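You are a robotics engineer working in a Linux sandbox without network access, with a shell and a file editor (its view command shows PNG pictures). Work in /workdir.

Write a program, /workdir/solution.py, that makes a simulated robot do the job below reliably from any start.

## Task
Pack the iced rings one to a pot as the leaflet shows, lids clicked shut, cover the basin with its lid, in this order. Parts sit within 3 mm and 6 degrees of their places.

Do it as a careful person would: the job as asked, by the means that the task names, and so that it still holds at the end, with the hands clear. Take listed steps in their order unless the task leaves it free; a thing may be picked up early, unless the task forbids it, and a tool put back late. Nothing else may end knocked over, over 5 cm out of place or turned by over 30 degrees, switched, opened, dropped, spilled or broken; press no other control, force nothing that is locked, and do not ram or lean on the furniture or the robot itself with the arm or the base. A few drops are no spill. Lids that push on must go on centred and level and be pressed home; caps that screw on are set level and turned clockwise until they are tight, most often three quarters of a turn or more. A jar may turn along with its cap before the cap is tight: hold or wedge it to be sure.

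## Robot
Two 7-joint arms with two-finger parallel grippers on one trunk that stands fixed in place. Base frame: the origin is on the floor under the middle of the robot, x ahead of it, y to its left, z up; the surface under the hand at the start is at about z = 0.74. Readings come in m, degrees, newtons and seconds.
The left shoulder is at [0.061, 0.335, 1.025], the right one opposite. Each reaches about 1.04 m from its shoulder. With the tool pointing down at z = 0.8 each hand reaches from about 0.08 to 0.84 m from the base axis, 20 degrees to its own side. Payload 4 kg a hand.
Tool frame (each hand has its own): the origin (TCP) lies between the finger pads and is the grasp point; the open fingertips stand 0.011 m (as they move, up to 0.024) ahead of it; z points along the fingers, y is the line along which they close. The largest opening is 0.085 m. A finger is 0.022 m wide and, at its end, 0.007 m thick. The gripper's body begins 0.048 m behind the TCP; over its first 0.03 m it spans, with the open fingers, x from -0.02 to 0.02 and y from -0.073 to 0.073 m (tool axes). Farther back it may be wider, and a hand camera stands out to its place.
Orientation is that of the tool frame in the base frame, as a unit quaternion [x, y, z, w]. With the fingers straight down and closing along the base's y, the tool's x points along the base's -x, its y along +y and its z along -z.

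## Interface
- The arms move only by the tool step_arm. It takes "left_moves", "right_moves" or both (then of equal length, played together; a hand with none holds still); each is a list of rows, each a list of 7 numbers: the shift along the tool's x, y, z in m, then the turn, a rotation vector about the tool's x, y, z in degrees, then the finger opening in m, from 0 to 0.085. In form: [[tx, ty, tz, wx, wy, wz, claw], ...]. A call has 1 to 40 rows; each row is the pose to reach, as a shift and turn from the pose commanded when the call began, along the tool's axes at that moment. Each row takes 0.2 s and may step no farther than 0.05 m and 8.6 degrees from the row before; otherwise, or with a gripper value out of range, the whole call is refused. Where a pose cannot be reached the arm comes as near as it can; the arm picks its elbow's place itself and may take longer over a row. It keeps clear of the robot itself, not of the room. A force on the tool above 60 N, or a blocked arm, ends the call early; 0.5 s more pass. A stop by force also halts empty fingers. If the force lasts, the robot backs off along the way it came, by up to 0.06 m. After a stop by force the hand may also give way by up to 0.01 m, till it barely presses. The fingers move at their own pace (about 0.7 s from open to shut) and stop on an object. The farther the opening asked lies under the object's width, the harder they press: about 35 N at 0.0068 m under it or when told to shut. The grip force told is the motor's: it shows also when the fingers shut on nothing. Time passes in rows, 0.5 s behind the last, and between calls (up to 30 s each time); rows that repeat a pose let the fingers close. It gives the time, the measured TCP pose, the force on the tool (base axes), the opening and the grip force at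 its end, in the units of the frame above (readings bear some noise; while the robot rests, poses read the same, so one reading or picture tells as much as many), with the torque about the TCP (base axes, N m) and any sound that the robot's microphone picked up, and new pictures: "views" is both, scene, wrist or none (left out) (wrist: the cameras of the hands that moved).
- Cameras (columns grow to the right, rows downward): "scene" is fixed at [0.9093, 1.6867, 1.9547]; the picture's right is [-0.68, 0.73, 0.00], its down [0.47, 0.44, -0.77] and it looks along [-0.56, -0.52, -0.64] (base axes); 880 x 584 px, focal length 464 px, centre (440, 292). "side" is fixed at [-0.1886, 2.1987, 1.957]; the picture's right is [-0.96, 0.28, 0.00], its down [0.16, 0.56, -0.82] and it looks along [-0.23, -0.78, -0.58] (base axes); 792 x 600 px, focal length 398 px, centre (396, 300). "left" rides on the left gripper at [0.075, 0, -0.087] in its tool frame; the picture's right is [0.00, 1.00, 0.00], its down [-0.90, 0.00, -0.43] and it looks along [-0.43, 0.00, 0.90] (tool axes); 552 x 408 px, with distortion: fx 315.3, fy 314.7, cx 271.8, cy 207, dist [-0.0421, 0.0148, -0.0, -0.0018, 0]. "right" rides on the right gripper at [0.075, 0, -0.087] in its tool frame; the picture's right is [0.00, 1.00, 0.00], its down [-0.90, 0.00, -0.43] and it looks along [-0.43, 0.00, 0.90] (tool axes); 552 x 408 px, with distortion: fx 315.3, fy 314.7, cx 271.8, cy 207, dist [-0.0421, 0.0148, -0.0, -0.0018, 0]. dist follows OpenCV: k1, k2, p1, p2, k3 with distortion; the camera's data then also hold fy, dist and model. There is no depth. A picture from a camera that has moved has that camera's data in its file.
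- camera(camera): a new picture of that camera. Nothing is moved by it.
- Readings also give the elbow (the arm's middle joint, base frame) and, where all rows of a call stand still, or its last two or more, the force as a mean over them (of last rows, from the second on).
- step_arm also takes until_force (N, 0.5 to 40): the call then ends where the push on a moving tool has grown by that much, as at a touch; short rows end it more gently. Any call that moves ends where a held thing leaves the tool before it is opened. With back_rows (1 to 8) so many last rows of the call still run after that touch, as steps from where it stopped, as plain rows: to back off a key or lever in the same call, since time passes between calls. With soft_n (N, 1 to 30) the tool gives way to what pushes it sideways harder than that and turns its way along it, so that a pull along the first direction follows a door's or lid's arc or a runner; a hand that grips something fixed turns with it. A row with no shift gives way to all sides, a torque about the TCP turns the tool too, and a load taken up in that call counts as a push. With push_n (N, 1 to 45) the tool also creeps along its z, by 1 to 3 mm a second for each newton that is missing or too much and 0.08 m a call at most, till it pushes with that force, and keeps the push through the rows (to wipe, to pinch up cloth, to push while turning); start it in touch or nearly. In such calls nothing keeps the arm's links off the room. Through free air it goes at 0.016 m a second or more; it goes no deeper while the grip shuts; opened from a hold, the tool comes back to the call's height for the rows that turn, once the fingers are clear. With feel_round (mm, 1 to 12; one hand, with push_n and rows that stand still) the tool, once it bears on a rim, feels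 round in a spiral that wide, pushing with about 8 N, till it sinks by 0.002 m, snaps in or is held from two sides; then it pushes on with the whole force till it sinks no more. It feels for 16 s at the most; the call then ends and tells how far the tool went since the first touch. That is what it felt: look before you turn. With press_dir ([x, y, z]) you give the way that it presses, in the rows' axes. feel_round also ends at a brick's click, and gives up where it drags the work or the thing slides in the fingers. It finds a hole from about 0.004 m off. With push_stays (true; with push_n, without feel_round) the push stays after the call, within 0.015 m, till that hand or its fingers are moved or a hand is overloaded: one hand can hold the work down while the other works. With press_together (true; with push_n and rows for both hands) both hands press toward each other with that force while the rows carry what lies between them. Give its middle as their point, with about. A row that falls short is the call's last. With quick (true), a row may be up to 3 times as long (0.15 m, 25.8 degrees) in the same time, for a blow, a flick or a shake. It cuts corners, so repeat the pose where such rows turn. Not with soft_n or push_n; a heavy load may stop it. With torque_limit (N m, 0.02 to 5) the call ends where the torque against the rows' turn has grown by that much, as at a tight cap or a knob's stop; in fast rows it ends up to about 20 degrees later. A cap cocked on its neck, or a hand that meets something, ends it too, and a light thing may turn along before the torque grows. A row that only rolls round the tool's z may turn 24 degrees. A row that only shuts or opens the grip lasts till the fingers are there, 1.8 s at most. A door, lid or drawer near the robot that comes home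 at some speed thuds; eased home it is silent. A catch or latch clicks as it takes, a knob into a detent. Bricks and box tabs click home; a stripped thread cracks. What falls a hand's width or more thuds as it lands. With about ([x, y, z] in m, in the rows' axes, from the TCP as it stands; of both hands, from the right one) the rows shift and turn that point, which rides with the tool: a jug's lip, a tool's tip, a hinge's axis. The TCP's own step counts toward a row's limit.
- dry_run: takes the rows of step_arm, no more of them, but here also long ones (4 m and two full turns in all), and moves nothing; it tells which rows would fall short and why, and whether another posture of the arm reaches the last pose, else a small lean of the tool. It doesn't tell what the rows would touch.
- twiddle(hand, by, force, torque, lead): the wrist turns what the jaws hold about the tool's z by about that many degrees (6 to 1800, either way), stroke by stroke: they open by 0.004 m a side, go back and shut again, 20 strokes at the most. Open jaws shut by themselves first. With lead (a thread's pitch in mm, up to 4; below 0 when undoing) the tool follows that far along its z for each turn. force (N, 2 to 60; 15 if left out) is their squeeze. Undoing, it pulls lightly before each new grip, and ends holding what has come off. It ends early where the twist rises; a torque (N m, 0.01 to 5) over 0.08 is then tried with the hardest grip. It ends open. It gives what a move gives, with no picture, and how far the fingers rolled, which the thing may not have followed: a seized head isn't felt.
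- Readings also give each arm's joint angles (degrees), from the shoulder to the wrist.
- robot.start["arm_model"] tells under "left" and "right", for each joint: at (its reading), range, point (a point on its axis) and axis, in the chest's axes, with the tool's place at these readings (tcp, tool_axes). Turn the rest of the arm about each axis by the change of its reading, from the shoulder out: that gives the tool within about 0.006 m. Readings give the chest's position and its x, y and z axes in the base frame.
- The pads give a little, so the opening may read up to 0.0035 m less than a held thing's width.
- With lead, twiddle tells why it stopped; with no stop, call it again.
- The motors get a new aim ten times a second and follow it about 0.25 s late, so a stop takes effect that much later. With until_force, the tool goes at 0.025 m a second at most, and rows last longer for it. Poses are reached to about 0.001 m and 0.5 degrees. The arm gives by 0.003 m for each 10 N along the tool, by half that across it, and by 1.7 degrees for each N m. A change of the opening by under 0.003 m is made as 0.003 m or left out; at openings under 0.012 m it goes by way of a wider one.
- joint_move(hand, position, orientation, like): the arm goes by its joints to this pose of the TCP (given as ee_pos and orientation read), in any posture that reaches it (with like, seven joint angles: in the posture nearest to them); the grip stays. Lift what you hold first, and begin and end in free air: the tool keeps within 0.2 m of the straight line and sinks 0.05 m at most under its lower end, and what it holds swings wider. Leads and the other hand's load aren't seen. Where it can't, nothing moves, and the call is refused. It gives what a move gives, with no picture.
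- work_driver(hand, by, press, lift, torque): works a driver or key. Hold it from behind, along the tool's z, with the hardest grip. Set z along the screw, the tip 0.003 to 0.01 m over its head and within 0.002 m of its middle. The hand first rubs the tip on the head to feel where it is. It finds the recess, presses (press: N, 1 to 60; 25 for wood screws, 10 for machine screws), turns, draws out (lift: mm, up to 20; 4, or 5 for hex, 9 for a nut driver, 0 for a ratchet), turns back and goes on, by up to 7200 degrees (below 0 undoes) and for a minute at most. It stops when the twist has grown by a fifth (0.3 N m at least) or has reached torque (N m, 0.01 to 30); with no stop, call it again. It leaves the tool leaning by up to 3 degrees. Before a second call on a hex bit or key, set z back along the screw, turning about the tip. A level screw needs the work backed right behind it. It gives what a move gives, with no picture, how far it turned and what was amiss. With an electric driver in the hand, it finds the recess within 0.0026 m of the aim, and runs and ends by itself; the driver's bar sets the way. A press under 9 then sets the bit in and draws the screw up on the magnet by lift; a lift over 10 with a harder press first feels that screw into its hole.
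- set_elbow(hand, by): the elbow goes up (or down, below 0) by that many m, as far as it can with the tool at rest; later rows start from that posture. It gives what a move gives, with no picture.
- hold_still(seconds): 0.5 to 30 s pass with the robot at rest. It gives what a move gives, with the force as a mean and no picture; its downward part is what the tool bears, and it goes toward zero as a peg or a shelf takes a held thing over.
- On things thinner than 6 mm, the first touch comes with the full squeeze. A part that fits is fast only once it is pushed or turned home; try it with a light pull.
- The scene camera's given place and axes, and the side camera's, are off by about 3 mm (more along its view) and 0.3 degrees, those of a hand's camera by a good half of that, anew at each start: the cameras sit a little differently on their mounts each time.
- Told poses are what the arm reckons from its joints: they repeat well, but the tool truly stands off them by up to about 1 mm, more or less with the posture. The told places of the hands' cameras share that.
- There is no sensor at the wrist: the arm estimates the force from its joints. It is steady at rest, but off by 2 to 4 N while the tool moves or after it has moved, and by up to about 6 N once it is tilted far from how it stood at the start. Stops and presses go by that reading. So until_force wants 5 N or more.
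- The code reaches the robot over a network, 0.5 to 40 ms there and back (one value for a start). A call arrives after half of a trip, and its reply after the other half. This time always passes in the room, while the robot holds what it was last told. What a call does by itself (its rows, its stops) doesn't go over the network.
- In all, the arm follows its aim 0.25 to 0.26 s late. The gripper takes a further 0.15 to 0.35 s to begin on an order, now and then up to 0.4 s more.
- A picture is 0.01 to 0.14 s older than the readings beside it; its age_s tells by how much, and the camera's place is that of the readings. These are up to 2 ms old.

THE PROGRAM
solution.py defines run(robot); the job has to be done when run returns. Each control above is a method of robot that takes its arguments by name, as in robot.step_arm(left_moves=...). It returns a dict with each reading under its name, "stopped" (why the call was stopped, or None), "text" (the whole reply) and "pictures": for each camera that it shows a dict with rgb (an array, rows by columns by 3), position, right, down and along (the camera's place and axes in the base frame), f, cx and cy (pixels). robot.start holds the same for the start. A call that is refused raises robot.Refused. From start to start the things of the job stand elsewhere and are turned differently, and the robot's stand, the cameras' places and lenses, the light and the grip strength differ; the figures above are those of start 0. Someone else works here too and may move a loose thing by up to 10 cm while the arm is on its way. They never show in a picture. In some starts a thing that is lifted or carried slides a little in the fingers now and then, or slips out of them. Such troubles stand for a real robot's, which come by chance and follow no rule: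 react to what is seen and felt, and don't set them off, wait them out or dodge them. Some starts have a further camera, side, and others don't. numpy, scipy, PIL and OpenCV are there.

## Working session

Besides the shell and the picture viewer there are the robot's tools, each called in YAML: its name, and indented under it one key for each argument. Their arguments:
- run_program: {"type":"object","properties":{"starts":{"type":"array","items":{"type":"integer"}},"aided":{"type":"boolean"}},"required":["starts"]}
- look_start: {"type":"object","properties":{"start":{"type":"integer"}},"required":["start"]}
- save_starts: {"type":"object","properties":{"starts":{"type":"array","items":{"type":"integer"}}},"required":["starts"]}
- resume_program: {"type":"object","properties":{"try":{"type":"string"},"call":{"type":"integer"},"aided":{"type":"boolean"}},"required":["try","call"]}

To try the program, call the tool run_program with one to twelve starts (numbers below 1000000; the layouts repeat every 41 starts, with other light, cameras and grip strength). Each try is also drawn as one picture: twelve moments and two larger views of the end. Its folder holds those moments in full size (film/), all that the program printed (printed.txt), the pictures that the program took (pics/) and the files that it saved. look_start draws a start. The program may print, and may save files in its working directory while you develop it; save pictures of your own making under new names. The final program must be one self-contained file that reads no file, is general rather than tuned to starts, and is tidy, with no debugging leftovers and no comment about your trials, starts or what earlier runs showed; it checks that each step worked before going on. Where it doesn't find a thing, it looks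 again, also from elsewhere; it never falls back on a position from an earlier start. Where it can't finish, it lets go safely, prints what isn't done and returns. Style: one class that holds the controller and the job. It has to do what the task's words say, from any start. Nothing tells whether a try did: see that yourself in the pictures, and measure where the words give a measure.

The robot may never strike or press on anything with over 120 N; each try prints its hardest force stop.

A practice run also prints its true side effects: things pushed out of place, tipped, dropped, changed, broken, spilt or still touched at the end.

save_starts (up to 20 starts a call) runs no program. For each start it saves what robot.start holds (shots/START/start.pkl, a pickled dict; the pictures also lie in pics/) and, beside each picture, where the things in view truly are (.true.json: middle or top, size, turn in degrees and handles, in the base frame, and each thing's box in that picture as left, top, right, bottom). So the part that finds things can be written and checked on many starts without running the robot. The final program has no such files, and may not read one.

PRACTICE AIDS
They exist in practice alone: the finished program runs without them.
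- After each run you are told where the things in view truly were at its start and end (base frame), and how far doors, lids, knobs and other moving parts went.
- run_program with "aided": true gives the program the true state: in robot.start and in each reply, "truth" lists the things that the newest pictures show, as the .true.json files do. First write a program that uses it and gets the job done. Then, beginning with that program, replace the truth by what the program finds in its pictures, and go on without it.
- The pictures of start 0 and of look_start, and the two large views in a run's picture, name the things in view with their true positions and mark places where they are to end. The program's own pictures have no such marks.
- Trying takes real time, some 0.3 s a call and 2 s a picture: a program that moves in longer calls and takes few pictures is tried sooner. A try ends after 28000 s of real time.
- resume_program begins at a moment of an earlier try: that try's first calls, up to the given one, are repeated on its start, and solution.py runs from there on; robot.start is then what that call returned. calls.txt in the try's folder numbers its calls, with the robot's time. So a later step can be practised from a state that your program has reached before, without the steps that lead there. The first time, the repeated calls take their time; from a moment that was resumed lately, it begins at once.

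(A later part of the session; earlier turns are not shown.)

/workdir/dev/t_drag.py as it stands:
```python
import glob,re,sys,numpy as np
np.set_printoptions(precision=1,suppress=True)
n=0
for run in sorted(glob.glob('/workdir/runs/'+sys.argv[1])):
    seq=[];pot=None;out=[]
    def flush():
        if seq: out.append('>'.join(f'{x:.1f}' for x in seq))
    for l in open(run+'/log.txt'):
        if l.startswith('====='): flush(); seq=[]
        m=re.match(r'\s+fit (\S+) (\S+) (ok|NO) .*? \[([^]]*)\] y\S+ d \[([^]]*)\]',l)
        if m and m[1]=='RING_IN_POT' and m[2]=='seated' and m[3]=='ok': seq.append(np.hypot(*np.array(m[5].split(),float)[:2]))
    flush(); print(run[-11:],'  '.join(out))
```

```bash
cd /workdir; python3 dev/t_fin.py '045*'; python3 dev/t_drag.py '045*'; for st in "fill pot 6" "shut pot 6"; do awk -v s="===== $st" 'index($0,s){f=1;next} /=====/{f=0} f' runs/045_start227/log.txt | grep -E "fit (RING_IN|POT|BOARD|LID_ON)|view" | cut -c1-150; done; awk -v s="===== fill pot 3" 'index($0,s){f=1;next} /=====/{f=0} f' runs/045_start235/log.txt | grep -vE "notice|unfold" | sed -E "s/ +/ /g; s/ q \[[^]]*\] ey [-0-9.]*//; s/set_ring>bring>carry>//" | cut -c1-200 | head -70
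```

```text
start226 2 [-1.  -1.  -1.  -0.5 -2.  -1.5  0.7  0.6  1.1  1.1]
start227 1 [ 2.   1.   0.1 -0.   2.1  1.  -2.9 -0.8 -2.1 -1.7]
start227 6 [ 2.   1.   0.9  0.1  2.9  1.1 -2.4 -1.2 -3.8 -0.5]
start234 2 [ 0.   1.   0.   1.2  0.   2.2 -0.3 -0.3 -0.3 -1.5]
72
ring-pot [-0.21  0.12] [0.8  0.78] [1.   1.41 1.41 2.24 2.24]
pot-well [-0.03  0.08] [0.6  0.71] [0.82 1.1  1.38 1.64 1.74]
ring-well [-0.24  0.2 ] [0.94 0.84] [1.1  1.5  2.03 2.29 3.1 ]
err rp [-0.27 -0.04] [0.69 0.54] [0.64 0.92 1.3  1.9  2.97]
err rw [-0.16 -0.05] [0.83 0.76] [0.92 1.26 1.53 1.95 3.85]
45_start224 0.7  2.2>1.2  2.6>1.0  2.4>1.4>0.4  2.4>1.4  3.1>1.1  0.7  1.1>1.2  1.0  0.5>0.4  1.2  0.6
45_start225 1.0>0.8  0.7  2.8>0.9  2.9>1.0  1.3  0.5  0.9  1.6>1.0  0.7  0.8  0.7  1.1>1.1
45_start226 3.0>2.1>1.1>1.1  0.7  0.5  1.6>1.2  0.3  2.3>0.4  1.5  0.5  0.9  0.9  0.7  0.5
45_start227 1.0>1.0  2.9>1.6>1.0  0.6  1.5>1.1  3.3>0.8  0.4  1.3>0.9  0.7  0.5  1.5>1.1  1.4  0.4
45_start228 3.1>1.1  2.6>2.1>0.5  3.8>0.9  1.5>1.2  1.5>1.2  0.5  1.3  1.4  0.8  1.1  0.5  0.9
45_start229 0.5  1.4>1.6>1.1  2.3>1.6>0.5  0.1  1.6>1.1  3.0>1.5>0.7  0.1  1.4>0.6  0.8  0.4  1.2  0.5
45_start230 1.7>0.5  1.2>1.0  0.8  0.6  2.4>1.5>0.6  1.3>0.9  0.3  0.5  1.1  0.9  0.9  0.5>0.5
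45_start231 0.5  2.3>1.3  1.9>0.5  2.2>1.7>0.9  1.8>1.7>0.4  1.8>0.9>0.9  1.0  0.5  1.3>0.7  0.3  1.5>0.7  1.0>0.9
45_start232 1.1>0.4  0.1  2.6>0.7  0.6  0.2  3.1>0.9  0.7  0.4  1.1  0.4  0.3  0.8
45_start233 1.2>0.4  1.9>1.1  3.3>1.0  2.9>0.7  1.9>0.8  2.7>1.1  1.4>0.7  0.7  1.2  0.8  1.5>0.9  1.1
45_start234 2.5>0.4  0.8  0.7  0.2  0.3  1.1>0.4  0.3  0.8  0.8  0.6  0.5  0.7
45_start235 1.0>0.7  0.3  0.7  0.8>0.8  0.3  0.8  0.8  0.5  0.9  0.5  0.3  0.6
   view 58
   view 59
   view 60
     fit BOARD still_there ok sup 1.00 sh 0.60 [0.7156 0.1348 0.757 ] y0.1 d [ 0.2 -0.6  0. ] err [ 0.6 -0.2] top 0.757 tilt 0
     fit POT see_pot ok sup 0.73 sh 1.00 [0.6651 0.0557 0.772 ] y0.1 d [-0.2  0.2  0. ] err [ 1.1 -0.3] top 0.772 tilt 0
   view 61
     fit RING_IN_POT line_up ok sup 0.96 sh 0.80 [0.6654 0.0564 0.7859] y-29.8 d [0.3 0.7 0. ] err [0.4 0.4] top 0.793 tilt 0
     fit BOARD still_there ok sup 1.00 sh 0.48 [0.7152 0.1349 0.757 ] y0.2 d [-0.4  0.1  0. ] err [ 0.2 -0.1] top 0.757 tilt 0
   view 62
     fit POT see_pot ok sup 0.86 sh 1.00 [0.6649 0.0558 0.772 ] y0.2 d [0.2 0.1 0. ] err [ 0.9 -0.2] top 0.772 tilt 0
     fit RING_IN_POT seated ok sup 0.86 sh 1.00 [0.6645 0.0554 0.7585] y0.2 d [-0.4 -0.4  0. ] err [0.5 0.4] top 0.766 tilt 0
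   view 119
     fit BOARD still_there ok sup 1.00 sh 0.75 [0.7153 0.1354 0.757 ] y0.1 d [-0.1 -0.5  0. ] err [0.3 0.4] top 0.757 tilt 0
     fit POT see_pot ok sup 0.72 sh 1.00 [0.6649 0.056  0.772 ] y0.1 d [ 0.  -0.3  0. ] err [-0.1  0. ] top 0.772 tilt 0
     fit RING_IN_POT seated ok sup 1.00 sh 1.00 [0.6645 0.0558 0.7585] y0.1 d [-0.4 -0.2  0. ] err [0.5 0.8] top 0.766 tilt 0
   view 120
   view 121
   view 122
     fit BOARD still_there ok sup 1.00 sh 0.30 [0.715  0.1359 0.757 ] y0.1 d [-0.3  0.6  0. ] err [-0.   0.9] top 0.757 tilt 0
     fit POT see_pot ok sup 0.50 sh 1.00 [0.6649 0.0566 0.772 ] y0.1 d [0.3 0.  0. ] err [-0.1  0.6] top 0.772 tilt 0
   view 123
     fit LID_ON_POT line_up ok sup 0.64 sh 0.78 [0.6629 0.0553 0.7954] y30.1 d [-2.  -1.4  0. ] 
     fit BOARD still_there ok sup 1.00 sh 0.26 [0.7152 0.1357 0.757 ] y0.1 d [ 0.2 -0.2  0. ] err [0.2 0.7] top 0.757 tilt 0
   view 124
     fit POT see_pot ok sup 0.69 sh 1.00 [0.6658 0.0564 0.772 ] y0.1 d [0.6 0.1 0. ] err [-0.2  0.4] top 0.772 tilt 0
     fit LID_ON_POT seated ok sup 0.95 sh 1.00 [0.6659 0.0566 0.783 ] y0.1 d [0.1 0.2 0. ] 
   view 125
     fit POT see_pot ok sup 0.69 sh 1.00 [0.666  0.0559 0.772 ] y0.1 d [ 0.2 -0.5  0. ] err [-0.   0.9] top 0.772 tilt 0
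     fit LID_ON_POT seated ok sup 1.00 sh 1.00 [0.666  0.0558 0.783 ] y0.1 d [-0. -0.  0.] 
 560.5 l park>travel n23 p [0.4603 0.3994 1.0905] y-0 pi10 e [ 0.3 -0.6 0.5] 0.4 F [1.4, 0.7, 0.8] w 0.0468 0.1 
 plan left ring [0.507 0.493] yaw 100 pitch 30 clear -2.5 tilt 0 spin 100 z 0.751 t 0.2
 568.4 l fetch>travel n24 p [0.5077 0.4885 0.849 ] y100 pi30 e [ 0.4 -0.1 1. ] 0.3 F [-3.0, 0.8, 2.0] w 0.0468 0.1 
 view 71
 572.8 l fetch>take>lower n18 p [0.5054 0.487 0.7957] y100 pi30 e [0.3 0.1 0.5] 0.2 F [-3.9, 1.0, 1.9] w 0.0468 0.1 
 view 72
 fit RING take ok sup 1.00 sh 1.00 [0.5043 0.4913 0.751 ] y-0.0 d [-0.1 0.2 0. ] err [-1.7 0.3] top 0.758 tilt 0
 575.5 l fetch>take>seize>lower n11 p [0.5055 0.4876 0.7749] y100 pi30 e [0.5 0.5 2.7] 0.4 F [-2.4, 0.8, 7.4] w 0.0472 1.2 
!!!! RuntimeError('something is in the way at the ring')
 577.4 l recover n3 p [0.5058 0.4874 0.7751] y100 pi30 e [ 0.3 -0.2 0.2] 0.1 F [-2.5, 1.4, 1.7] w 0.058 0.1 
 579.3 l recover>travel n7 p [0.5047 0.4867 0.8452] y100 pi30 e [-0.9 -0.8 -2.8] 0.5 F [-1.2, 1.5, 0.3] w 0.0576 0.0 
 584.8 l park>travel n25 p [0.4607 0.3996 1.09 ] y0 pi10 e [ 0.7 -0.4 0. ] 0.4 F [0.1, 0.7, 0.1] w 0.058 0.2 
 595.2 r set_ring>bring>inspect>look>travel n19 p [ 0.6496 -0.0037 0.8486] y29 pi40 e [-0.1 -0.5 0.6] 0.1 F [-2.4, -2.5, -1.7] w 0.0851 0.0 
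 view 73
 fit BOARD still_there ok sup 1.00 sh 0.60 [0.6178 0.0748 0.757 ] y1.6 d [-0. -0.9 0. ] err [ 0.8 -0.2] top 0.757 tilt 0
 fit POT see_pot ok sup 0.81 sh 1.00 [ 0.6502 -0.0037 0.772 ] y1.6 d [0. 0.1 0. ] err [0.2 0.3] top 0.772 tilt 0
 fit RING_IN_POT seated NO sup 0.00 sh 1.00 [ 0.6507 -0.0047 0.7585] y1.6 d [ 0.5 -1. 0. ] 
 598.6 r set_ring>bring>round_up>gather>find_again>find>overlook>travel>engage>park>travel n13 p [ 0.5801 -0.0004 1.0497] y25 pi10 e [ 0.1 -0.4 -0.3] 0.1 F [-0.6, 1.2, -1.0] w 0.0851 0.0 
 605.2 l set_ring>bring>round_up>gather>find_again>find>overlook>travel n8 p [0.4606 0.4145 1.1077] y-0 pi26 e [-0.2 0.6 -0. ] 0.3 F [-0.1, -0.4, 0.1] w 0.0851 0.1 
 view 74
 fit BASIN spot ok sup 0.96 sh 1.00 [0.5351 0.4139 0.7968] y91.0 d [-2.8 0. 0.4] 
 608.9 l set_ring>bring>round_up>gather>overlook>travel n13 p [0.4813 0.4136 0.8987] y-0 pi26 e [ 1. -0.3 0.1] 0.3 F [0.8, -0.1, -0.2] w 0.0851 0.1 
 view 75
 612.0 l set_ring>bring>round_up>park>travel n12 p [0.4598 0.4 1.09 ] y0 pi10 e [-0.2 0. 0. ] 0.3 F [0.7, 0.5, 0.2] w 0.0851 0.0 
 plan left ring [0.505 0.493] yaw 100 pitch 30 clear -2.3 tilt 0 spin 100 z 0.751 t 0.1
 619.1 l fetch>travel n24 p [0.5055 0.4894 0.8483] y100 pi30 e [-0.3 0.8 0.3] 0.5 F [-2.4, 1.1, 2.6] w 0.0472 0.0 
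 view 76
 623.6 l fetch>take>lower n18 p [0.5039 0.4873 0.7953] y100 pi30 e [0.1 0.3 0.1] 0.3 F [-1.2, 0.2, 1.8] w 0.0472 0.1 
 view 77
 fit RING take ok sup 1.00 sh 1.00 [0.503 0.4911 0.751 ] y-0.0 d [-0. -0. 0.] err [-2. 0.1] top 0.758 tilt 0
 626.4 l fetch>take>seize>lower n11 p [0.5038 0.4873 0.7747] y100 pi30 e [0. 0.3 2.5] 0.4 F [-2.0, -0.4, 7.5] w 0.0475 1.5 
!!!! RuntimeError('something is in the way at the ring')
 628.3 l recover n3 p [0.5039 0.4875 0.7751] y100 pi30 e [0.1 0.2 0.4] 0.3 F [-3.0, 0.5, 2.4] w 0.0572 0.0 
 630.2 l recover>travel n7 p [0.5034 0.4871 0.8454] y100 pi30 e [-0.4 -0.3 -2.6] 0.4 F [-1.6, 1.7, 2.0] w 0.0572 0.0 
 635.7 l park>travel n25 p [0.4602 0.3997 1.0897] y-0 pi10 e [ 0.2 -0.3 -0.3] 0.3 F [0.4, 0.4, 0.5] w 0.0572 0.1 
 645.8 r set_ring>bring>inspect>look>travel n19 p [ 0.6505 -0.0043 0.8482] y29 pi40 e [ 0.3 -0.6 0.2] 0.2 F [-1.5, -1.0, 0.4] w 0.0851 0.0 
 view 78
 fit BOARD still_there ok sup 1.00 sh 0.60 [0.6179 0.0747 0.757 ] y1.6 d [ 0. -0. 0.] err [ 0.9 -0.3] top 0.757 tilt 0
 fit POT see_pot ok sup 0.81 sh 1.00 [ 0.6503 -0.0037 0.772 ] y1.6 d [0. 0. 0.] err [0.3 0.3] top 0.772 tilt 0
 fit RING_IN_POT seated NO sup 0.00 sh 1.00 [ 0.6505 -0.0046 0.7585] y1.6 d [ 0.2 -0.9 0. ] 
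 649.1 r set_ring>bring>round_up>gather>find_again>find>overlook>travel>engage>park>travel n13 p [ 0.5798 -0.0002 1.0494] y25 pi10 e [-0.2 -0.2 -0.6] 0.4 F [-0.3, -0.7, -0.6] w 0.0851 0.0 
 655.7 l set_ring>bring>round_up>gather>find_again>find>overlook>travel n8 p [0.4589 0.4147 1.1083] y0 pi25 e [-0.5 0.8 0.6] 0.1 F [0.8, -0.4, 0.3] w 0.0851 0.0 
 view 79
 fit BASIN spot ok sup 1.00 sh 1.00 [0.5336 0.4141 0.7971] y91.4 d [-1.5 0.2 0.7] 
 659.5 l set_ring>bring>round_up>gather>overlook>travel n13 p [0.4792 0.4141 0.899 ] y0 pi25 e [ 0.4 -0. 0.4] 0.1 F [0.2, 0.5, -0.5] w 0.0851 0.0 
 view 80
 662.7 l set_ring>bring>round_up>trace>sight>park>travel n12 p [0.4596 0.3998 1.0895] y0 pi10 e [-0.4 -0.2 -0.5] 0.3 F [-0.4, 0.8, -0.6] w 0.0851 0.0 
 667.4 l set_ring>bring>round_up>trace>sight>overlook>travel n12 p [0.4549 0.4748 0.9134] y19 pi25 e [ 0.3 -0. 0.3] 0.6 F [-0.9, -1.5, 1.4] w 0.0851 0.1 
 view 81
 670.3 l set_ring>bring>round_up>trace>sight>overlook>travel n11 p [0.4989 0.4372 0.849 ] y44 pi45 e [-0.3 0.4 1. ] 0.4 F [-2.3, -0.2, 1.0] w 0.0851 0.1 
 view 82
 674.0 l set_ring>bring>round_up>trace>sight>overlook>travel n15 p [0.4754 0.4928 0.8481] y-0 pi12 e [-0. -0.1 0.1] 0.2 F [-0.5, 0.5, 1.3] w 0.0851 0.0 
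 view 83
 SCAN 81 ring 1.95 [0.503 0.493 0.749] tilt 18 off 2 err [-1. 2. -1.] true tilt 0 t 7
 684.6 l set_ring>bring>round_up>trace>park>travel n15 p [0.46 0.4001 1.0896] y-0 pi10 e [ 0. 0.1 -0.4] 0.1 F [-1.1, 0.4, 0.1] w 0.0851 0.0 
 plan left ring [0.503 0.493] yaw 50 pitch 0 clear -1.7 tilt 0 spin 50 z 0.749 t 0.1
 690.9 l set_ring>bring>round_up>retrieve>travel n15 p [0.5043 0.4927 0.8485] y50 pi0 e [1. 0.1 0.5] 0.2 F [-0.7, -0.1, 0.4] w 0.0472 0.1 
 696.8 l set_ring>bring>round_up>retrieve>seize>lower n26 p [0.5043 0.4925 0.7667] y50 pi0 e [ 1. -0.1 0.4] 0.2 F [-0.1, 0.4, 1.6] w 0.0472 0.2 
 698.3 l set_ring>bring>round_up>retrieve>seize n3 p [0.5044 0.4925 0.7668] y50 pi0 e [ 0.7 -0.1 0.4] 0.1 F [0.0, 0.4, 1.8] w 0.036 7.8 
 700.0 l set_ring>bring>round_up>retrieve>rise n6 p [0.5038 0.4924 0.7965] y50 pi0 e [-0.2 -0.1 -0.1] 0.1 F [-0.1, 0.9, -0.7] w 0.036 7.4 
 703.1 l set_ring>bring>round_up>retrieve>put_back>travel n13 p [0.5681 0.3359 0.8434] y50 pi5 e [-0.5 0.1 -0.7] 0.2 F [-0.6, 1.2, 1.0] w 0.036 7.3 
 708.6 l set_ring>bring>round_up>retrieve>put_back>lower n24 p [0.5683 0.3361 0.7692] y50 pi5 e [-0.3 0.3 0.1] 0.2 F [0.5, -0.4, 0.9] w 0.036 7.4 
 709.9 l set_ring>bring>round_up>retrieve>put_back>release n4 p [0.5683 0.336 0.7693] y50 pi5 e [ 0. -0.1 0.1] 0.0 F [0.5, -0.2, 0.8] w 0.0472 0.0 
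 711.8 l set_ring>bring>round_up>retrieve>put_back>release>rise n7 p [0.5688 0.3363 0.8144] y50 pi5 e [0.5 0.2 0.2] 0.0 F [0.0, -0.1, 0.8] w 0.0472 0.0 
 view 84
 715.8 l set_ring>bring>round_up>park>travel n17 p [0.4597 0.3993 1.0901] y0 pi10 e [-0.3 -0.7 0.1] 0.4 F [-0.9, 1.0, 0.3] w 0.0472 0.1 
 719.5 l fetch>gather>find_again>find>overlook>travel n8 p [0.4581 0.4156 1.1076] y-0 pi25 e [ 0.2 1.5 -0.1] 0.3 F [0.4, 0.0, 0.3] w 0.0851 0.0 
 view 85
 fit BASIN spot ok sup 1.00 sh 1.00 [0.5335 0.414 0.7969] y91.5 d [-1.6 -0.1 0.5] 
 723.6 l fetch>gather>overlook>travel n13 p [0.4795 0.4143 0.899 ] y-0 pi26 e [0.8 0.3 0.4] 0.3 F [0.0, -0.2, 0.1] w 0.0851 0.0 
```

```bash
cd /workdir; ls; wc -l src/*.py; cat build.sh; ls runs | tail -15
```

```text
bak
build.sh
dev
pics
runs
shots
solution.py
src
start0
v
  265 src/p1_head.py
  208 src/p2_control.py
  213 src/p3_vision.py
  194 src/p4_find.py
  548 src/p5_job.py
 1428 total
#!/bin/bash
cd /workdir; cat src/p1_head.py src/p2_control.py src/p3_vision.py src/p4_find.py src/p5_job.py > dev/clean.py
if [ "$1" = clean ]; then cp dev/clean.py solution.py; else cat dev/clean.py dev/wrap.py $1 > solution.py; fi
python3 -c "exec(open('/workdir/solution.py').read())" && wc -l solution.py
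044_start221
044_start222
044_start223
045_start224
045_start225
045_start226
045_start227
045_start228
045_start229
045_start230
045_start231
045_start232
045_start233
045_start234
045_start235
```

```bash
cd /workdir; cat src/p1_head.py src/p2_control.py
```

```text
"""Packs the iced rings into lidded pots on the filling board, sets the sign up and covers the basin.

Everything is located with the two hand cameras, by fitting the things' edges to the pictures.
Poses are 4 x 4 matrices in the base frame; lengths are in metres and angles in degrees.
A hand's pose has its origin at the TCP, x towards the camera and z from the fingers to the wrist.
"""
import itertools
from functools import partial
from operator import attrgetter
from types import SimpleNamespace

import cv2
import numpy as np
from numpy.linalg import inv, norm
from scipy.optimize import least_squares
from scipy.spatial.transform import Rotation

UP = np.array([0.0, 0.0, 1.0])


def pose(position=(0, 0, 0), yaw=0.0, pitch=0.0):
    matrix = np.eye(4)
    matrix[:3, :3] = Rotation.from_euler("ZY", [yaw, -pitch], degrees=True).as_matrix()
    matrix[:3, 3] = position
    return matrix


def nudged(matrix, shift, turn=(0, 0, 0)):
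    """The pose shifted, and turned about its own origin by a rotation vector, both in outer axes."""
    result = matrix.copy()
    result[:3, 3] += shift
    result[:3, :3] = Rotation.from_rotvec(turn).as_matrix() @ matrix[:3, :3]
    return result


def change(start, goal):
    """The shift and the turn that nudge one pose to another."""
    return goal[:3, 3] - start[:3, 3], Rotation.from_matrix(goal[:3, :3] @ start[:3, :3].T).as_rotvec()


def tilted(turns):
    """The rotations that spin by the last entry about z and then tilt by the first two."""
    return Rotation.from_rotvec(turns * [1, 1, 0]) * Rotation.from_rotvec(turns * [0, 0, 1])


def apply(matrix, points):
    return np.asarray(points, float) @ matrix[:3, :3].T + matrix[:3, 3]


def yaw_of(matrix):
    return np.degrees(np.arctan2(-matrix[0, 1], matrix[1, 1]))


def lean_of(axis, yaw):
    """How far an axis leans back from upright, for one who looks along that yaw."""
    forward, _, upward = axis @ pose(yaw=yaw)[:3, :3]
    return np.degrees(np.arctan2(-forward, upward))


def apart(a, b):
    """The level distance between two poses."""
    return norm(a[:2, 3] - b[:2, 3])


def loop(half_x, half_y, radius, z, colour, at=(0, 0), foot=(0, 0), spacing=0.003):
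    """Edge points round a level rounded rectangle, in which the colour mix is higher than outside.

    foot (outwards, upwards) leads to the lower edge of the wall, which is the outline where the wall shows.
    Each row holds five vectors: point, foot point, outward normal, tangent and colour mix.
    """
    rows = []
    for quarter in range(4):
        a, b = (half_x, half_y) if quarter % 2 == 0 else (half_y, half_x)
        count = int(2 * (b - radius) / spacing)
        part = [(a, (b - radius) * (2 * (i + 0.5) / count - 1), 1, 0) for i in range(count)]
        count = int(np.pi / 2 * radius / spacing)
        for angle in (np.arange(count) + 0.5) / max(count, 1) * np.pi / 2:
            c, s = np.cos(angle), np.sin(angle)
            part.append((a - radius + radius * c, b - radius + radius * s, c, s))
        turn = pose(yaw=90 * quarter)[:3, :3]
        for x, y, c, s in part:
            point, normal = turn @ [x, y, z] + [*at, 0], turn @ [c, s, 0]
            rows.append([point, point + foot[0] * normal + foot[1] * UP, normal, np.cross(UP, normal), colour])
    return np.array(rows)


def circle(radius, z, colour, at=(0, 0), foot=(0, 0), spacing=0.003):
    return loop(radius, radius, radius, z, colour, at, foot, spacing)


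def sides(rows):
    """A loop's far, left, near and right side."""
    quarter = np.rint(np.arctan2(rows[:, 2, 1], rows[:, 2, 0]) / (np.pi / 2)) % 4
    return [rows[quarter == index] for index in range(4)]


def upright(rows):
    """Level edges stood up to face the robot, so that their x points up."""
    return np.concatenate([apply(pose(pitch=90), rows[:, :4]), rows[:, 4:]], axis=1)


def shape(*parts, contrast, needs, slack=1.0, rough=0.0, hints=()):
    """Edges to fit, with the least step in colour that counts and the share of each part that has to be found.

    slack (pixels) and rough (metres) tell how far a found edge may lie from the model's.
    Hints are edges that help the fit where they are found, but need not be.
    """
    rows = np.vstack([*parts, *hints])
    labels = np.repeat(np.arange(len(parts) + len(hints)), [len(part) for part in (*parts, *hints)])
    return SimpleNamespace(**dict(zip(("points", "feet", "normals", "tangents", "colours"), rows.swapaxes(0, 1))),
                           parts=[labels == index for index in range(len(parts))],
                           contrast=contrast, needs=needs, slack=slack, rough=rough)


def hoop(radius, z, count, tube=0.0, at=(0, 0), half=None):
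    """A loop that shows as an edge however its thing lies; with a tube, the edge lies that far to its side."""
    half = half or (radius, radius)
    rows = loop(*half, radius, z, UP, at, spacing=(4 * sum(half) - 1.72 * radius) / count)
    return SimpleNamespace(points=rows[:, 0], tangents=rows[:, 3], tube=tube)


def spokes(radius, z, count):
    """A ring of points at which edges run towards the middle."""
    rows = circle(radius, z, UP, spacing=6.28 * radius / count)
    return SimpleNamespace(points=rows[:, 0], tangents=rows[:, 2], tube=0.0)


def block(half_x, half_y, radius, top, wall=None, at=(0, 0)):
    """An upright prism on a rounded rectangle, or the wall of that thickness round it."""
    return SimpleNamespace(half=np.array([half_x, half_y]), radius=radius, top=top, wall=wall, at=at)


def outside(solid, points):
    """How far points lie outside a block, sideways; below 0 within it."""
    corner = np.abs(points[..., :2] - solid.at) - solid.half + solid.radius
    distance = norm(np.maximum(corner, 0), axis=-1) + np.minimum(corner.max(-1), 0) - solid.radius
    return distance if solid.wall is None else np.maximum(-distance, distance - solid.wall)


def fingertip(opening):
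    """How far the fingertips stand ahead of the TCP."""
    return 0.011 + 0.055 * (np.sqrt(1 - ((opening / 2 - 0.007) / 0.055) ** 2) - 0.766)


def gripper(opening):
    """The corners of the gripper's convex parts: pad, link and knuckle on either side."""
    half, tip = opening / 2, fingertip(opening)
    parts = [(0.011, [(half + y, z - tip) for y in (0, 0.007) for z in (0, 0.038)]),
             (0.0135, [(half + y, z - tip) for y, z in ((0, 0.04), (0.013, 0.035), (0.032, 0.047), (0.032, 0.056))]),
             (0.02, [(half + 0.002, 0.04 - tip), (half + 0.014, 0.044 - tip), (0.012, 0.06), (0.07, 0.055)])]
    return [np.array([(x, side * y, z) for x in (-width, width) for y, z in outline])
            for width, outline in parts for side in (-1, 1)]


# The robot and the table.
FLIP = np.diag([1.0, -1.0, -1.0, 1.0])
SHOULDER = {"left": np.array([0.061, 0.335, 1.025]), "right": np.array([0.061, -0.335, 1.025])}
OTHER = {"left": "right", "right": "left"}
REST = {"left": pose((0.46, 0.40, 1.09), 0, 10), "right": pose((0.46, -0.22, 1.09), 0, 10)}
PARKED = {"left": REST["left"], "right": pose((0.58, 0.0, 1.05), 25, 10)}
PASSING = pose((0.58, 0.12, 1.02), 90, 90) @ pose(yaw=-135)
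ELBOW_UP, ELBOW_IN = [0, 15, 0, 100, 0, 55, 0], [80, 31, 101, 93, -34, 83, 21]
POSTURE = {"left": ELBOW_UP, "right": ELBOW_IN}
WRIST = np.array([0, 0, 0.3095])
REACH = (0.29, 0.725)
CAMERA, SIGHT = np.array([0.075, 0, 0.087]), np.array([-0.43, 0, -0.903])
OPEN = 0.085
TABLE = 0.74
HEADROOM = 0.818

# The leaflet: the wells in the board's frame, with the ring that each is to get, and the sign's slot.
WELLS = [(x, y) for x in (0.03, -0.05) for y in (0.08, 0, -0.08)]
ICING = ["pink", "green", "white", "white", "pink", "green"]
WELL_DEPTH, HOLE_PLAY = 0.010, 0.0004
POT_FLOOR, LID_TOP, COVER_SEAT = 0.0035, 0.036, -0.001
SLOT = (0.078, 0)

# Colour mixes (red, green, blue) that set a thing off from what lies round it.
WOOD, DARK, AMBER, CREAM = (1, -0.3, -0.4), (-0.6, -0.4, 0), (0.45, 0, -1), (0.7, 0.5, -0.2)

BOARD_EDGES = sides(loop(0.092, 0.125, 0, 0, WOOD, spacing=0.005))
SLOT_EDGES = loop(0.0019, 0.0355, 0, 0, DARK, at=SLOT)
WELL_EDGES = [circle(0.0255, 0, DARK, at=well, spacing=0.004) for well in WELLS]
SIGN_EDGES = sides(loop(0.0015, 0.035, 0, 0, CREAM, spacing=0.001))
POT_EDGES = np.vstack([circle(0.0261, 0, AMBER, foot=(-0.0035, -0.025)), circle(0.0249, 0, (-0.3, -0.7, 0))])
ROUND = range(0, 360, 10)

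# The kinds of things.
# As it stands. height: of the origin over what it stands on; floor: height of what it offers to stand on, from
#   its origin; kept: its place along the tray or basin; yaws: how it may lie; model: its edges; solids: its bulk.
# To grip it. turns: those that leave it the same; flats: the ways that the fingers fit it; pitches: of the hand,
#   the best first; depth: of the fingertips under the origin; gap, width, squeeze: finger openings.
# Once it has fallen. hoops: its edges; steepest: its greatest tilt; spins: whether its turn shows; likeness: the
#   scores at which a find is likely and sure; waist: how far under the origin the fingers meet it.
BOARD = SimpleNamespace(
    name="board", height=0.017, floor=0, yaws=range(-30, 31, 3), solids=[block(0.092, 0.125, 0, 0)])
TRAY = SimpleNamespace(
    name="tray", height=0.010, floor=-0.006, yaws=range(-30, 31, 3),
    model=shape(*sides(loop(0.1917, 0.1403, 0.0115, 0, (1, -1, 0), spacing=0.006)), contrast=2, needs=0.5, slack=1.5),
    solids=[block(0.182, 0.131, 0.004, 0.002, wall=0.008), block(0.011, 0.045, 0, 0.008, at=(0.164, 0))])
BASIN = SimpleNamespace(
    name="basin", height=0.0564, floor=-0.0534, yaws=range(0, 180, 3),
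    model=shape(*sides(loop(0.1382, 0.0867, 0.0213, 0, (0, -0.5, -0.5), spacing=0.005)),
                contrast=2, needs=0.5, slack=1.5),
    solids=[block(0.126, 0.078, 0.02, 0.002, wall=0.03), block(0.119, 0.073, 0.02, -0.010, wall=0.01),
            block(0.113, 0.068, 0.02, -0.024, wall=0.01), block(0.106, 0.064, 0.015, -0.038, wall=0.01)])
COVER = SimpleNamespace(
    name="basin lid", height=0.0044, yaws=range(0, 180, 3), turns=(0, 180), flats=(45, 75, 105, 135),
    model=shape(*sides(loop(0.1345, 0.0835, 0.0206, 0, (-1, 0, 1), spacing=0.005)),
                contrast=4, needs=0.5, slack=2),
    solids=[block(0.1345, 0.0835, 0.02, 0.008), block(0.11, 0.06, 0.02, 0.024), block(0.013, 0.013, 0.013, 0.043)],
    pitches=(24, 16, 32, 8), depth=-0.030, gap=0.045, width=0.0256, squeeze=0.018)
SIGN = SimpleNamespace(
    name="sign", kept=0.164, height=0.060, yaws=range(-30, 31, 3), turns=(0,), flats=(0,),
    model=shape(*SIGN_EDGES, contrast=3, needs=0.6), solids=[block(0.003, 0.035, 0, 0)],
    pitches=(52, 47, 57, 62), depth=0.030, gap=OPEN, width=0.070, squeeze=0.067)
POT = SimpleNamespace(
    name="pot", kept=-0.1, height=0.025, yaws=(0,), turns=ROUND, flats=(0,),
    model=shape(POT_EDGES, contrast=2.5, needs=0.5, slack=1.5),
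    solids=[block(0.0263, 0.0263, 0.0263, 0)],
    pitches=(30, 36, 24, 42, 18, 48, 12), depth=0.008, gap=0.066, width=0.0515, squeeze=0.048,
    hoops=[hoop(0.0255, 0, 28), hoop(0.0226, -0.0238, 12)],
    steepest=100, spins=False, likeness=(0.25, 0.42), waist=0.001)
LID = SimpleNamespace(
    name="lid", kept=0.05, height=0.016, yaws=(0,), turns=ROUND, flats=(0,),
    model=shape(circle(0.0258, 0, (0.33, 0.33, 0.33), foot=(0.001, -0.012)), contrast=1, needs=0.6, slack=2),
    solids=[block(0.0295, 0.0295, 0.0295, 0)],
    pitches=(36, 30, 42, 24, 48), depth=0.012, gap=0.070, width=0.0592, squeeze=0.054,
    hoops=[hoop(0.0258, 0, 20), hoop(0.0295, -0.006, 12), hoop(0.0295, -0.016, 12)],
    steepest=45, spins=False, likeness=(0.25, 0.32), waist=0.010)
RING = SimpleNamespace(
    name="ring", kept=0, height=0.008, yaws=(0,), turns=ROUND, flats=(0,),
    model=shape(circle(0.018, 0, (1, 0.3, -0.7), spacing=0.002), contrast=4, needs=0.65, slack=1, rough=0.001),
    solids=[block(0.0185, 0.0185, 0.0185, 0.007)],
    pitches=(24, 30, 18, 36, 12, 42), depth=0.004, gap=0.047, width=0.0365, squeeze=0.0335,
    hoops=[hoop(0.011, 0.002, 24, tube=0.007), hoop(0.011, 0.002, 12, tube=-0.0062)],
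    steepest=90, spins=False, likeness=(0.4, 0.66), waist=0)

# How things look in their places.
EMPTY_POT = shape(np.vstack([POT_EDGES, circle(0.0225, -0.0225, (-0.65, 1, 0))]), contrast=1.5, needs=0.45, slack=1.5)
RING_IN_POT = shape(circle(0.0045, 0, (0.7, 0.2, -1), spacing=0.001),
                    hints=[circle(0.0182, 0, (-0.7, -0.2, 1), spacing=0.002)],
                    contrast=3, needs=0.45, slack=1.5, rough=0.0012)
LID_ON_POT = shape(circle(0.0295, -0.006, (-0.6, 0, 1), foot=(0, -0.01)), contrast=2, needs=0.5, slack=2)
SLOT_ALONE = shape(SLOT_EDGES, contrast=3, needs=0.5, slack=1.5)
SIGN_TOP = sides(loop(0.0015, 0.035, 0, 0, (0, 0.3, 0.7), spacing=0.001))
SIGN_FACE = shape(SIGN_TOP[2], *[upright(circle(0.0083, 0.0015, colour, at=(-0.0322, y), spacing=0.001))
                                 for y, colour in ((0.0195, (0.6, -1, 0.4)), (0, (-1, 1, 0)))],
                  hints=SIGN_TOP[1::2], contrast=1, needs=0.5, slack=1.5)
KNOB = shape(circle(0.0118, 0.041, (0.3, 0.5, 0.2), spacing=0.0015), contrast=2, needs=0.7, slack=1, rough=0.001)

# How the basin lid and the sign look once they have fallen.
UNDER_KNOB = shape(loop(0.1345, 0.0835, 0.0206, -0.041, (-1, 0, 1), spacing=0.008), contrast=4, needs=0.5, slack=4)
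STRAY_KNOB = SimpleNamespace(
    name="knob", height=0.053, steepest=40, spins=False, likeness=(0.18, 0.3),
    hoops=[hoop(0.0118, 0, 20), spokes(0.03, -0.017, 16), spokes(0.05, -0.019, 16)])
FALLEN_SIGN = SimpleNamespace(
    name="sign", height=0.0015, steepest=100, spins=True, likeness=(0.36, 0.6),
    hoops=[hoop(0, 0.0015, 26, tube=0.0002, half=(0.03, 0.035))]
    + [hoop(0.0085, 0.0015, 8, tube=-0.0002, at=(-0.0022, y)) for y in (0, 0.0195)])
SIGN_ON_EDGE = SimpleNamespace(
    name="sign", height=SIGN.height, steepest=35, spins=True, likeness=(0.5, 0.75),
    hoops=[hoop(0, 0, 26, tube=0.0002, half=(0.0015, 0.035))])


class Packer:
    """The controller and the job."""

    def __init__(self, robot):
        self.robot = robot
        self.state = robot.start
        self.aim = {hand: self.tool(hand) for hand in SHOULDER}
        self.opening = dict.fromkeys(SHOULDER, OPEN)
        self.mount = dict.fromkeys(SHOULDER, np.eye(4))
        self.busy = None
        self.load = None
        self.last_seen = np.eye(4)
        self.taken = []
        self.clicks = 0
        self.things = []
        self.board = self.tray = self.basin = self.cover = None
        self.rightmost = -0.37
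        self.setbacks = 0
        self.chance = np.random.default_rng(0)

    # ------------------------------------------------------------------ moving

    def tool(self, hand):
        turn = Rotation.from_quat(self.state[hand + "_orientation"]).as_rotvec()
        return nudged(np.eye(4), self.state[hand + "_ee_pos"], turn) @ FLIP

    @staticmethod
    def within_reach(hand, tool):
        """The pose, shifted level as far as the wrist needs it."""
        arm = apply(tool, WRIST) - SHOULDER[hand]
        length = np.sqrt(max(np.clip(norm(arm), *REACH) ** 2 - arm[2] ** 2, 0))
        return nudged(tool, [*(arm[:2] * (length / norm(arm[:2]) - 1)), 0])

    def move(self, hand, *way, opening=None, look=False, stride=0.04, settle=3, **options):
        """Leads the hand through the poses, easing in and out of each; returns the view at the end if asked."""
        self.opening[hand] = self.opening[hand] if opening is None else opening
        poses = [self.aim[hand]]
        for start, goal in zip([self.aim[hand], *way], way):
            shift, turn = change(start, goal)
            count = int(np.ceil(np.pi / 2 * max(norm(shift) / stride, np.degrees(norm(turn)) / 8) - 0.01))
            for share in (1 - np.cos(np.pi * np.arange(1, count + 1) / max(count, 1))) / 2:
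                row = self.within_reach(hand, nudged(start, share * shift, share * turn))
                step = change(poses[-1], row)[0]
                parts = int(norm(step) / 0.048) + 1
                poses += [nudged(row, -step * left / parts) for left in reversed(range(parts))]
        poses = poses[1:] + poses[-1:] * settle
        while poses:
            rows, poses = poses[:40], poses[40:]
            self.play(hand, rows, views="wrist" if look and not poses else "none", **options)
            if self.state["stopped"]:
                break
        if look:
            picture = self.state["pictures"].get(hand) or self.robot.camera(camera=hand)["pictures"][hand]
            return self.make_view(hand, picture)
        return None

    def play(self, hand, poses, **options):
        """Sends one call of rows, keeps track of the commanded pose and checks that all went as asked."""
        axes = (self.aim[hand] @ FLIP)[:3, :3]
        steps = [change(self.aim[hand], goal) for goal in poses]
        rows = [[*map(float, shift @ axes), *map(float, np.degrees(turn @ axes)), float(self.opening[hand])]
                for shift, turn in steps]
        self.state = self.robot.step_arm(**{hand + "_moves": rows}, **options)
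        shift, turn = change(poses[-1], self.tool(hand))
        trust = 1 if self.state["stopped"] or norm(shift) > 0.002 else 0.4
        self.aim[hand] = nudged(poses[-1], trust * shift, trust * turn)
        self.clicks += "snap" in self.state["text"]
        if self.load and self.state[self.load.hand + "_finger_force"] < 1.5:
            self.last_seen, self.load = self.tool(self.load.hand) @ self.load.held, None
            raise RuntimeError("the load has left the fingers")
        if "out of reach" in self.state["text"]:
            raise RuntimeError(f"the {hand} hand fell short")
        if self.state["stopped"] and "push_n" not in options and "as much as was asked" not in self.state["stopped"]:
            raise RuntimeError(f"the {hand} hand was stopped")

    def lower(self, hand, goal, look=False, force=7, stride=0.006, axis=UP):
        """Moves level to an axis through the goal and then down along it, but stops at a touch."""
        above = nudged(goal, (self.aim[hand][2, 3] - goal[2, 3]) * axis / axis[2])
        return self.move(hand, above, goal, look=look, stride=stride, until_force=force)

    def short_of(self, hand, goal):
        return self.tool(hand)[2, 3] - goal[2, 3]

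    def rise(self, hand, by, **options):
        return self.move(hand, nudged(self.aim[hand], by * UP), stride=0.02, **options)

    def travel(self, hand, goal, **options):
        """Takes the hand up and over everything, to the goal or, if that is low, to the place above it."""
        if self.busy != hand or (hand == "right" and self.swings_out(goal)):
            self.engage(hand)
        hang = 0.03
        if self.load:
            tool = self.aim[hand]
            hang = tool[2, 3] - (tool @ self.load.held)[2, 3] + self.load.thing.kind.height
        way = [nudged(end, max(0, HEADROOM + hang - end[2, 3]) * UP) for end in (self.aim[hand], goal)]
        if abs(yaw_of(inv(way[0]) @ way[1])) > 150:  # Half a roll goes the way for which the last joint has room.
            way.insert(1, way[0] @ pose(yaw=-90 * np.sign(self.state[hand + "_joint angles"][6])))
        return self.move(hand, *way, settle=4, **options)

    def swings_out(self, goal):
        """Whether the right elbow might come near the wall on the way to the goal."""
        now, then = (self.bearing("right", end[:3, 3]) for end in (self.aim["right"], goal))
        return then < 25 and (now > max(20, then + 15) or self.state["right_elbow"][1] < SHOULDER["right"][1])

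    def park(self):
        if self.busy:
            self.travel(self.busy, PARKED[self.busy])
            self.busy = None

    def engage(self, hand):
        """Readies both arms for one's work. The right one works with its elbow inwards, away from the wall."""
        self.park()
        self.unfold(OTHER[hand], ELBOW_UP)
        self.unfold(hand, POSTURE[hand])
        self.busy = hand

    def unfold(self, hand, posture):
        """Brings the arm, from free air, to its rest pose, if it can in a posture like that one."""
        goal = REST[hand] @ FLIP
        try:
            self.state = self.robot.joint_move(hand=hand, position=goal[:3, 3].tolist(), like=posture,
                                               orientation=Rotation.from_matrix(goal[:3, :3]).as_quat().tolist())
            self.aim[hand] = self.tool(hand)
        except self.robot.Refused:
            self.move(hand, REST[hand])

    @staticmethod
    def bearing(hand, point):
        return np.degrees(np.arctan2(*(point - SHOULDER[hand])[1::-1]))

    def overlook(self, hand, point, distance, yaw=0.0, pitch=25.5):
        """A view of the point, with the point clear above the fingers in the picture."""
        turn = pose(yaw=yaw, pitch=pitch)
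        camera = CAMERA + distance * SIGHT + [0.1 * distance, 0, 0]
        goal = nudged(turn, point - apply(turn, camera))
        beyond = max(0, self.rightmost - goal[1, 3], self.rightmost - apply(goal, WRIST)[1])
        opening = None if self.load and self.load.hand == hand else OPEN
        return self.travel(hand, nudged(goal, (0, beyond, 0)), opening=opening, look=True)

    # ------------------------------------------------------------------ planning grips

    @staticmethod
    def grip(kind, pitch, flat):
        """The hand's pose in the frame of the thing that it holds."""
        tip, turn = fingertip(kind.width), pose(yaw=flat, pitch=pitch)
        middle = apply(turn, [-0.011 * min(1, pitch / 40), 0, -tip])
        lowest = apply(turn, [-0.011, 0, -tip])
        return nudged(turn, [-middle[0], -middle[1], -lowest[2] - kind.depth])

    @staticmethod
    def touching(tool, point):
        """The pose shifted so that the lowest edge of the shut fingertips is at the point."""
        return nudged(tool, point - apply(tool, [-0.011, 0, -fingertip(0)]))

    def clearance(self, tools, opening, ignore):
        """For each pose, the least distance between the gripper and the known things."""
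        points = [a + share * (b - a) for part in gripper(opening) for a, b in itertools.combinations(part, 2)
                  if a[0] == b[0] or a[1] == b[1] for share in (0, 0.33, 0.67, 1)]
        points += [(0.04 * np.cos(a), 0.04 * np.sin(a), z) for a in np.radians(ROUND[::2]) for z in (0.075, 0.1)]
        points = np.unique(np.round(points, 5), axis=0)
        points = np.array([apply(tool, points) for tool in tools])
        least = np.full(len(tools), 0.02)
        for thing in self.things:
            if thing is ignore or apart(thing.place, tools[0]) > 0.14 + norm(thing.kind.solids[0].half):
                continue
            local = apply(inv(thing.place), points)
            for solid in thing.kind.solids:
                aside, above = outside(solid, local), local[..., 2] - solid.top
                gap = np.hypot(np.maximum(aside, 0), np.maximum(above, 0)) + np.minimum(np.maximum(aside, above), 0)
                least = np.minimum(least, gap.min(1))
        return least

    def best_turn(self, hand, thing, place, grip):
        """The cost and the pose of the easiest way to hold a thing at that place."""
        options, spare = [], 0.002 if self.load else 0.012
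        for turn in thing.kind.turns:
            turned = place @ pose(yaw=turn)
            tool = turned @ grip
            wrist = apply(tool, WRIST)
            twist = (yaw_of(tool) - self.bearing(hand, place[:3, 3]) + 180) % 360 - 180
            if (REACH[0] + spare < norm(wrist - SHOULDER[hand]) < REACH[1] - spare and abs(twist) < 85
                    and wrist[1] > self.rightmost):
                options.append((twist, turned, tool))
        if not options:
            return np.inf, None
        twists, places, tools = zip(*options)
        tightness = np.maximum(0.007 - self.clearance(tools, thing.kind.gap, thing), 0)
        costs = (np.array(twists) / 40) ** 2 + (tightness / 0.002) ** 2
        costs += 0.5 * self.setbacks * self.chance.random(len(costs))
        return costs.min(), places[costs.argmin()]

    def plan(self, things, goal, usual_hand):
        """Chooses the thing, the hand and the grip with which one of the things gets to the goal most easily."""
        kind, best, least = things[0].kind, None, np.inf
        for hand, (rank, pitch), flat in itertools.product(
                sorted(SHOULDER, key=lambda hand: hand != usual_hand), enumerate(kind.pitches), kind.flats):
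            grip, cost = self.grip(kind, pitch, flat), 0.3 * rank + 8 * (hand != usual_hand)
            if cost < least and goal is not None:
                cost += self.best_turn(hand, things[0], goal, grip)[0]
            for thing in things:
                if cost < least:
                    more, place = self.best_turn(hand, thing, thing.place, grip)
                    if cost + more < least:
                        best, least = SimpleNamespace(thing=thing, hand=hand, grip=grip, place=place), cost + more
        if best is None:
            raise RuntimeError(f"no hand reaches both the {kind.name} and its place")
        return best
```

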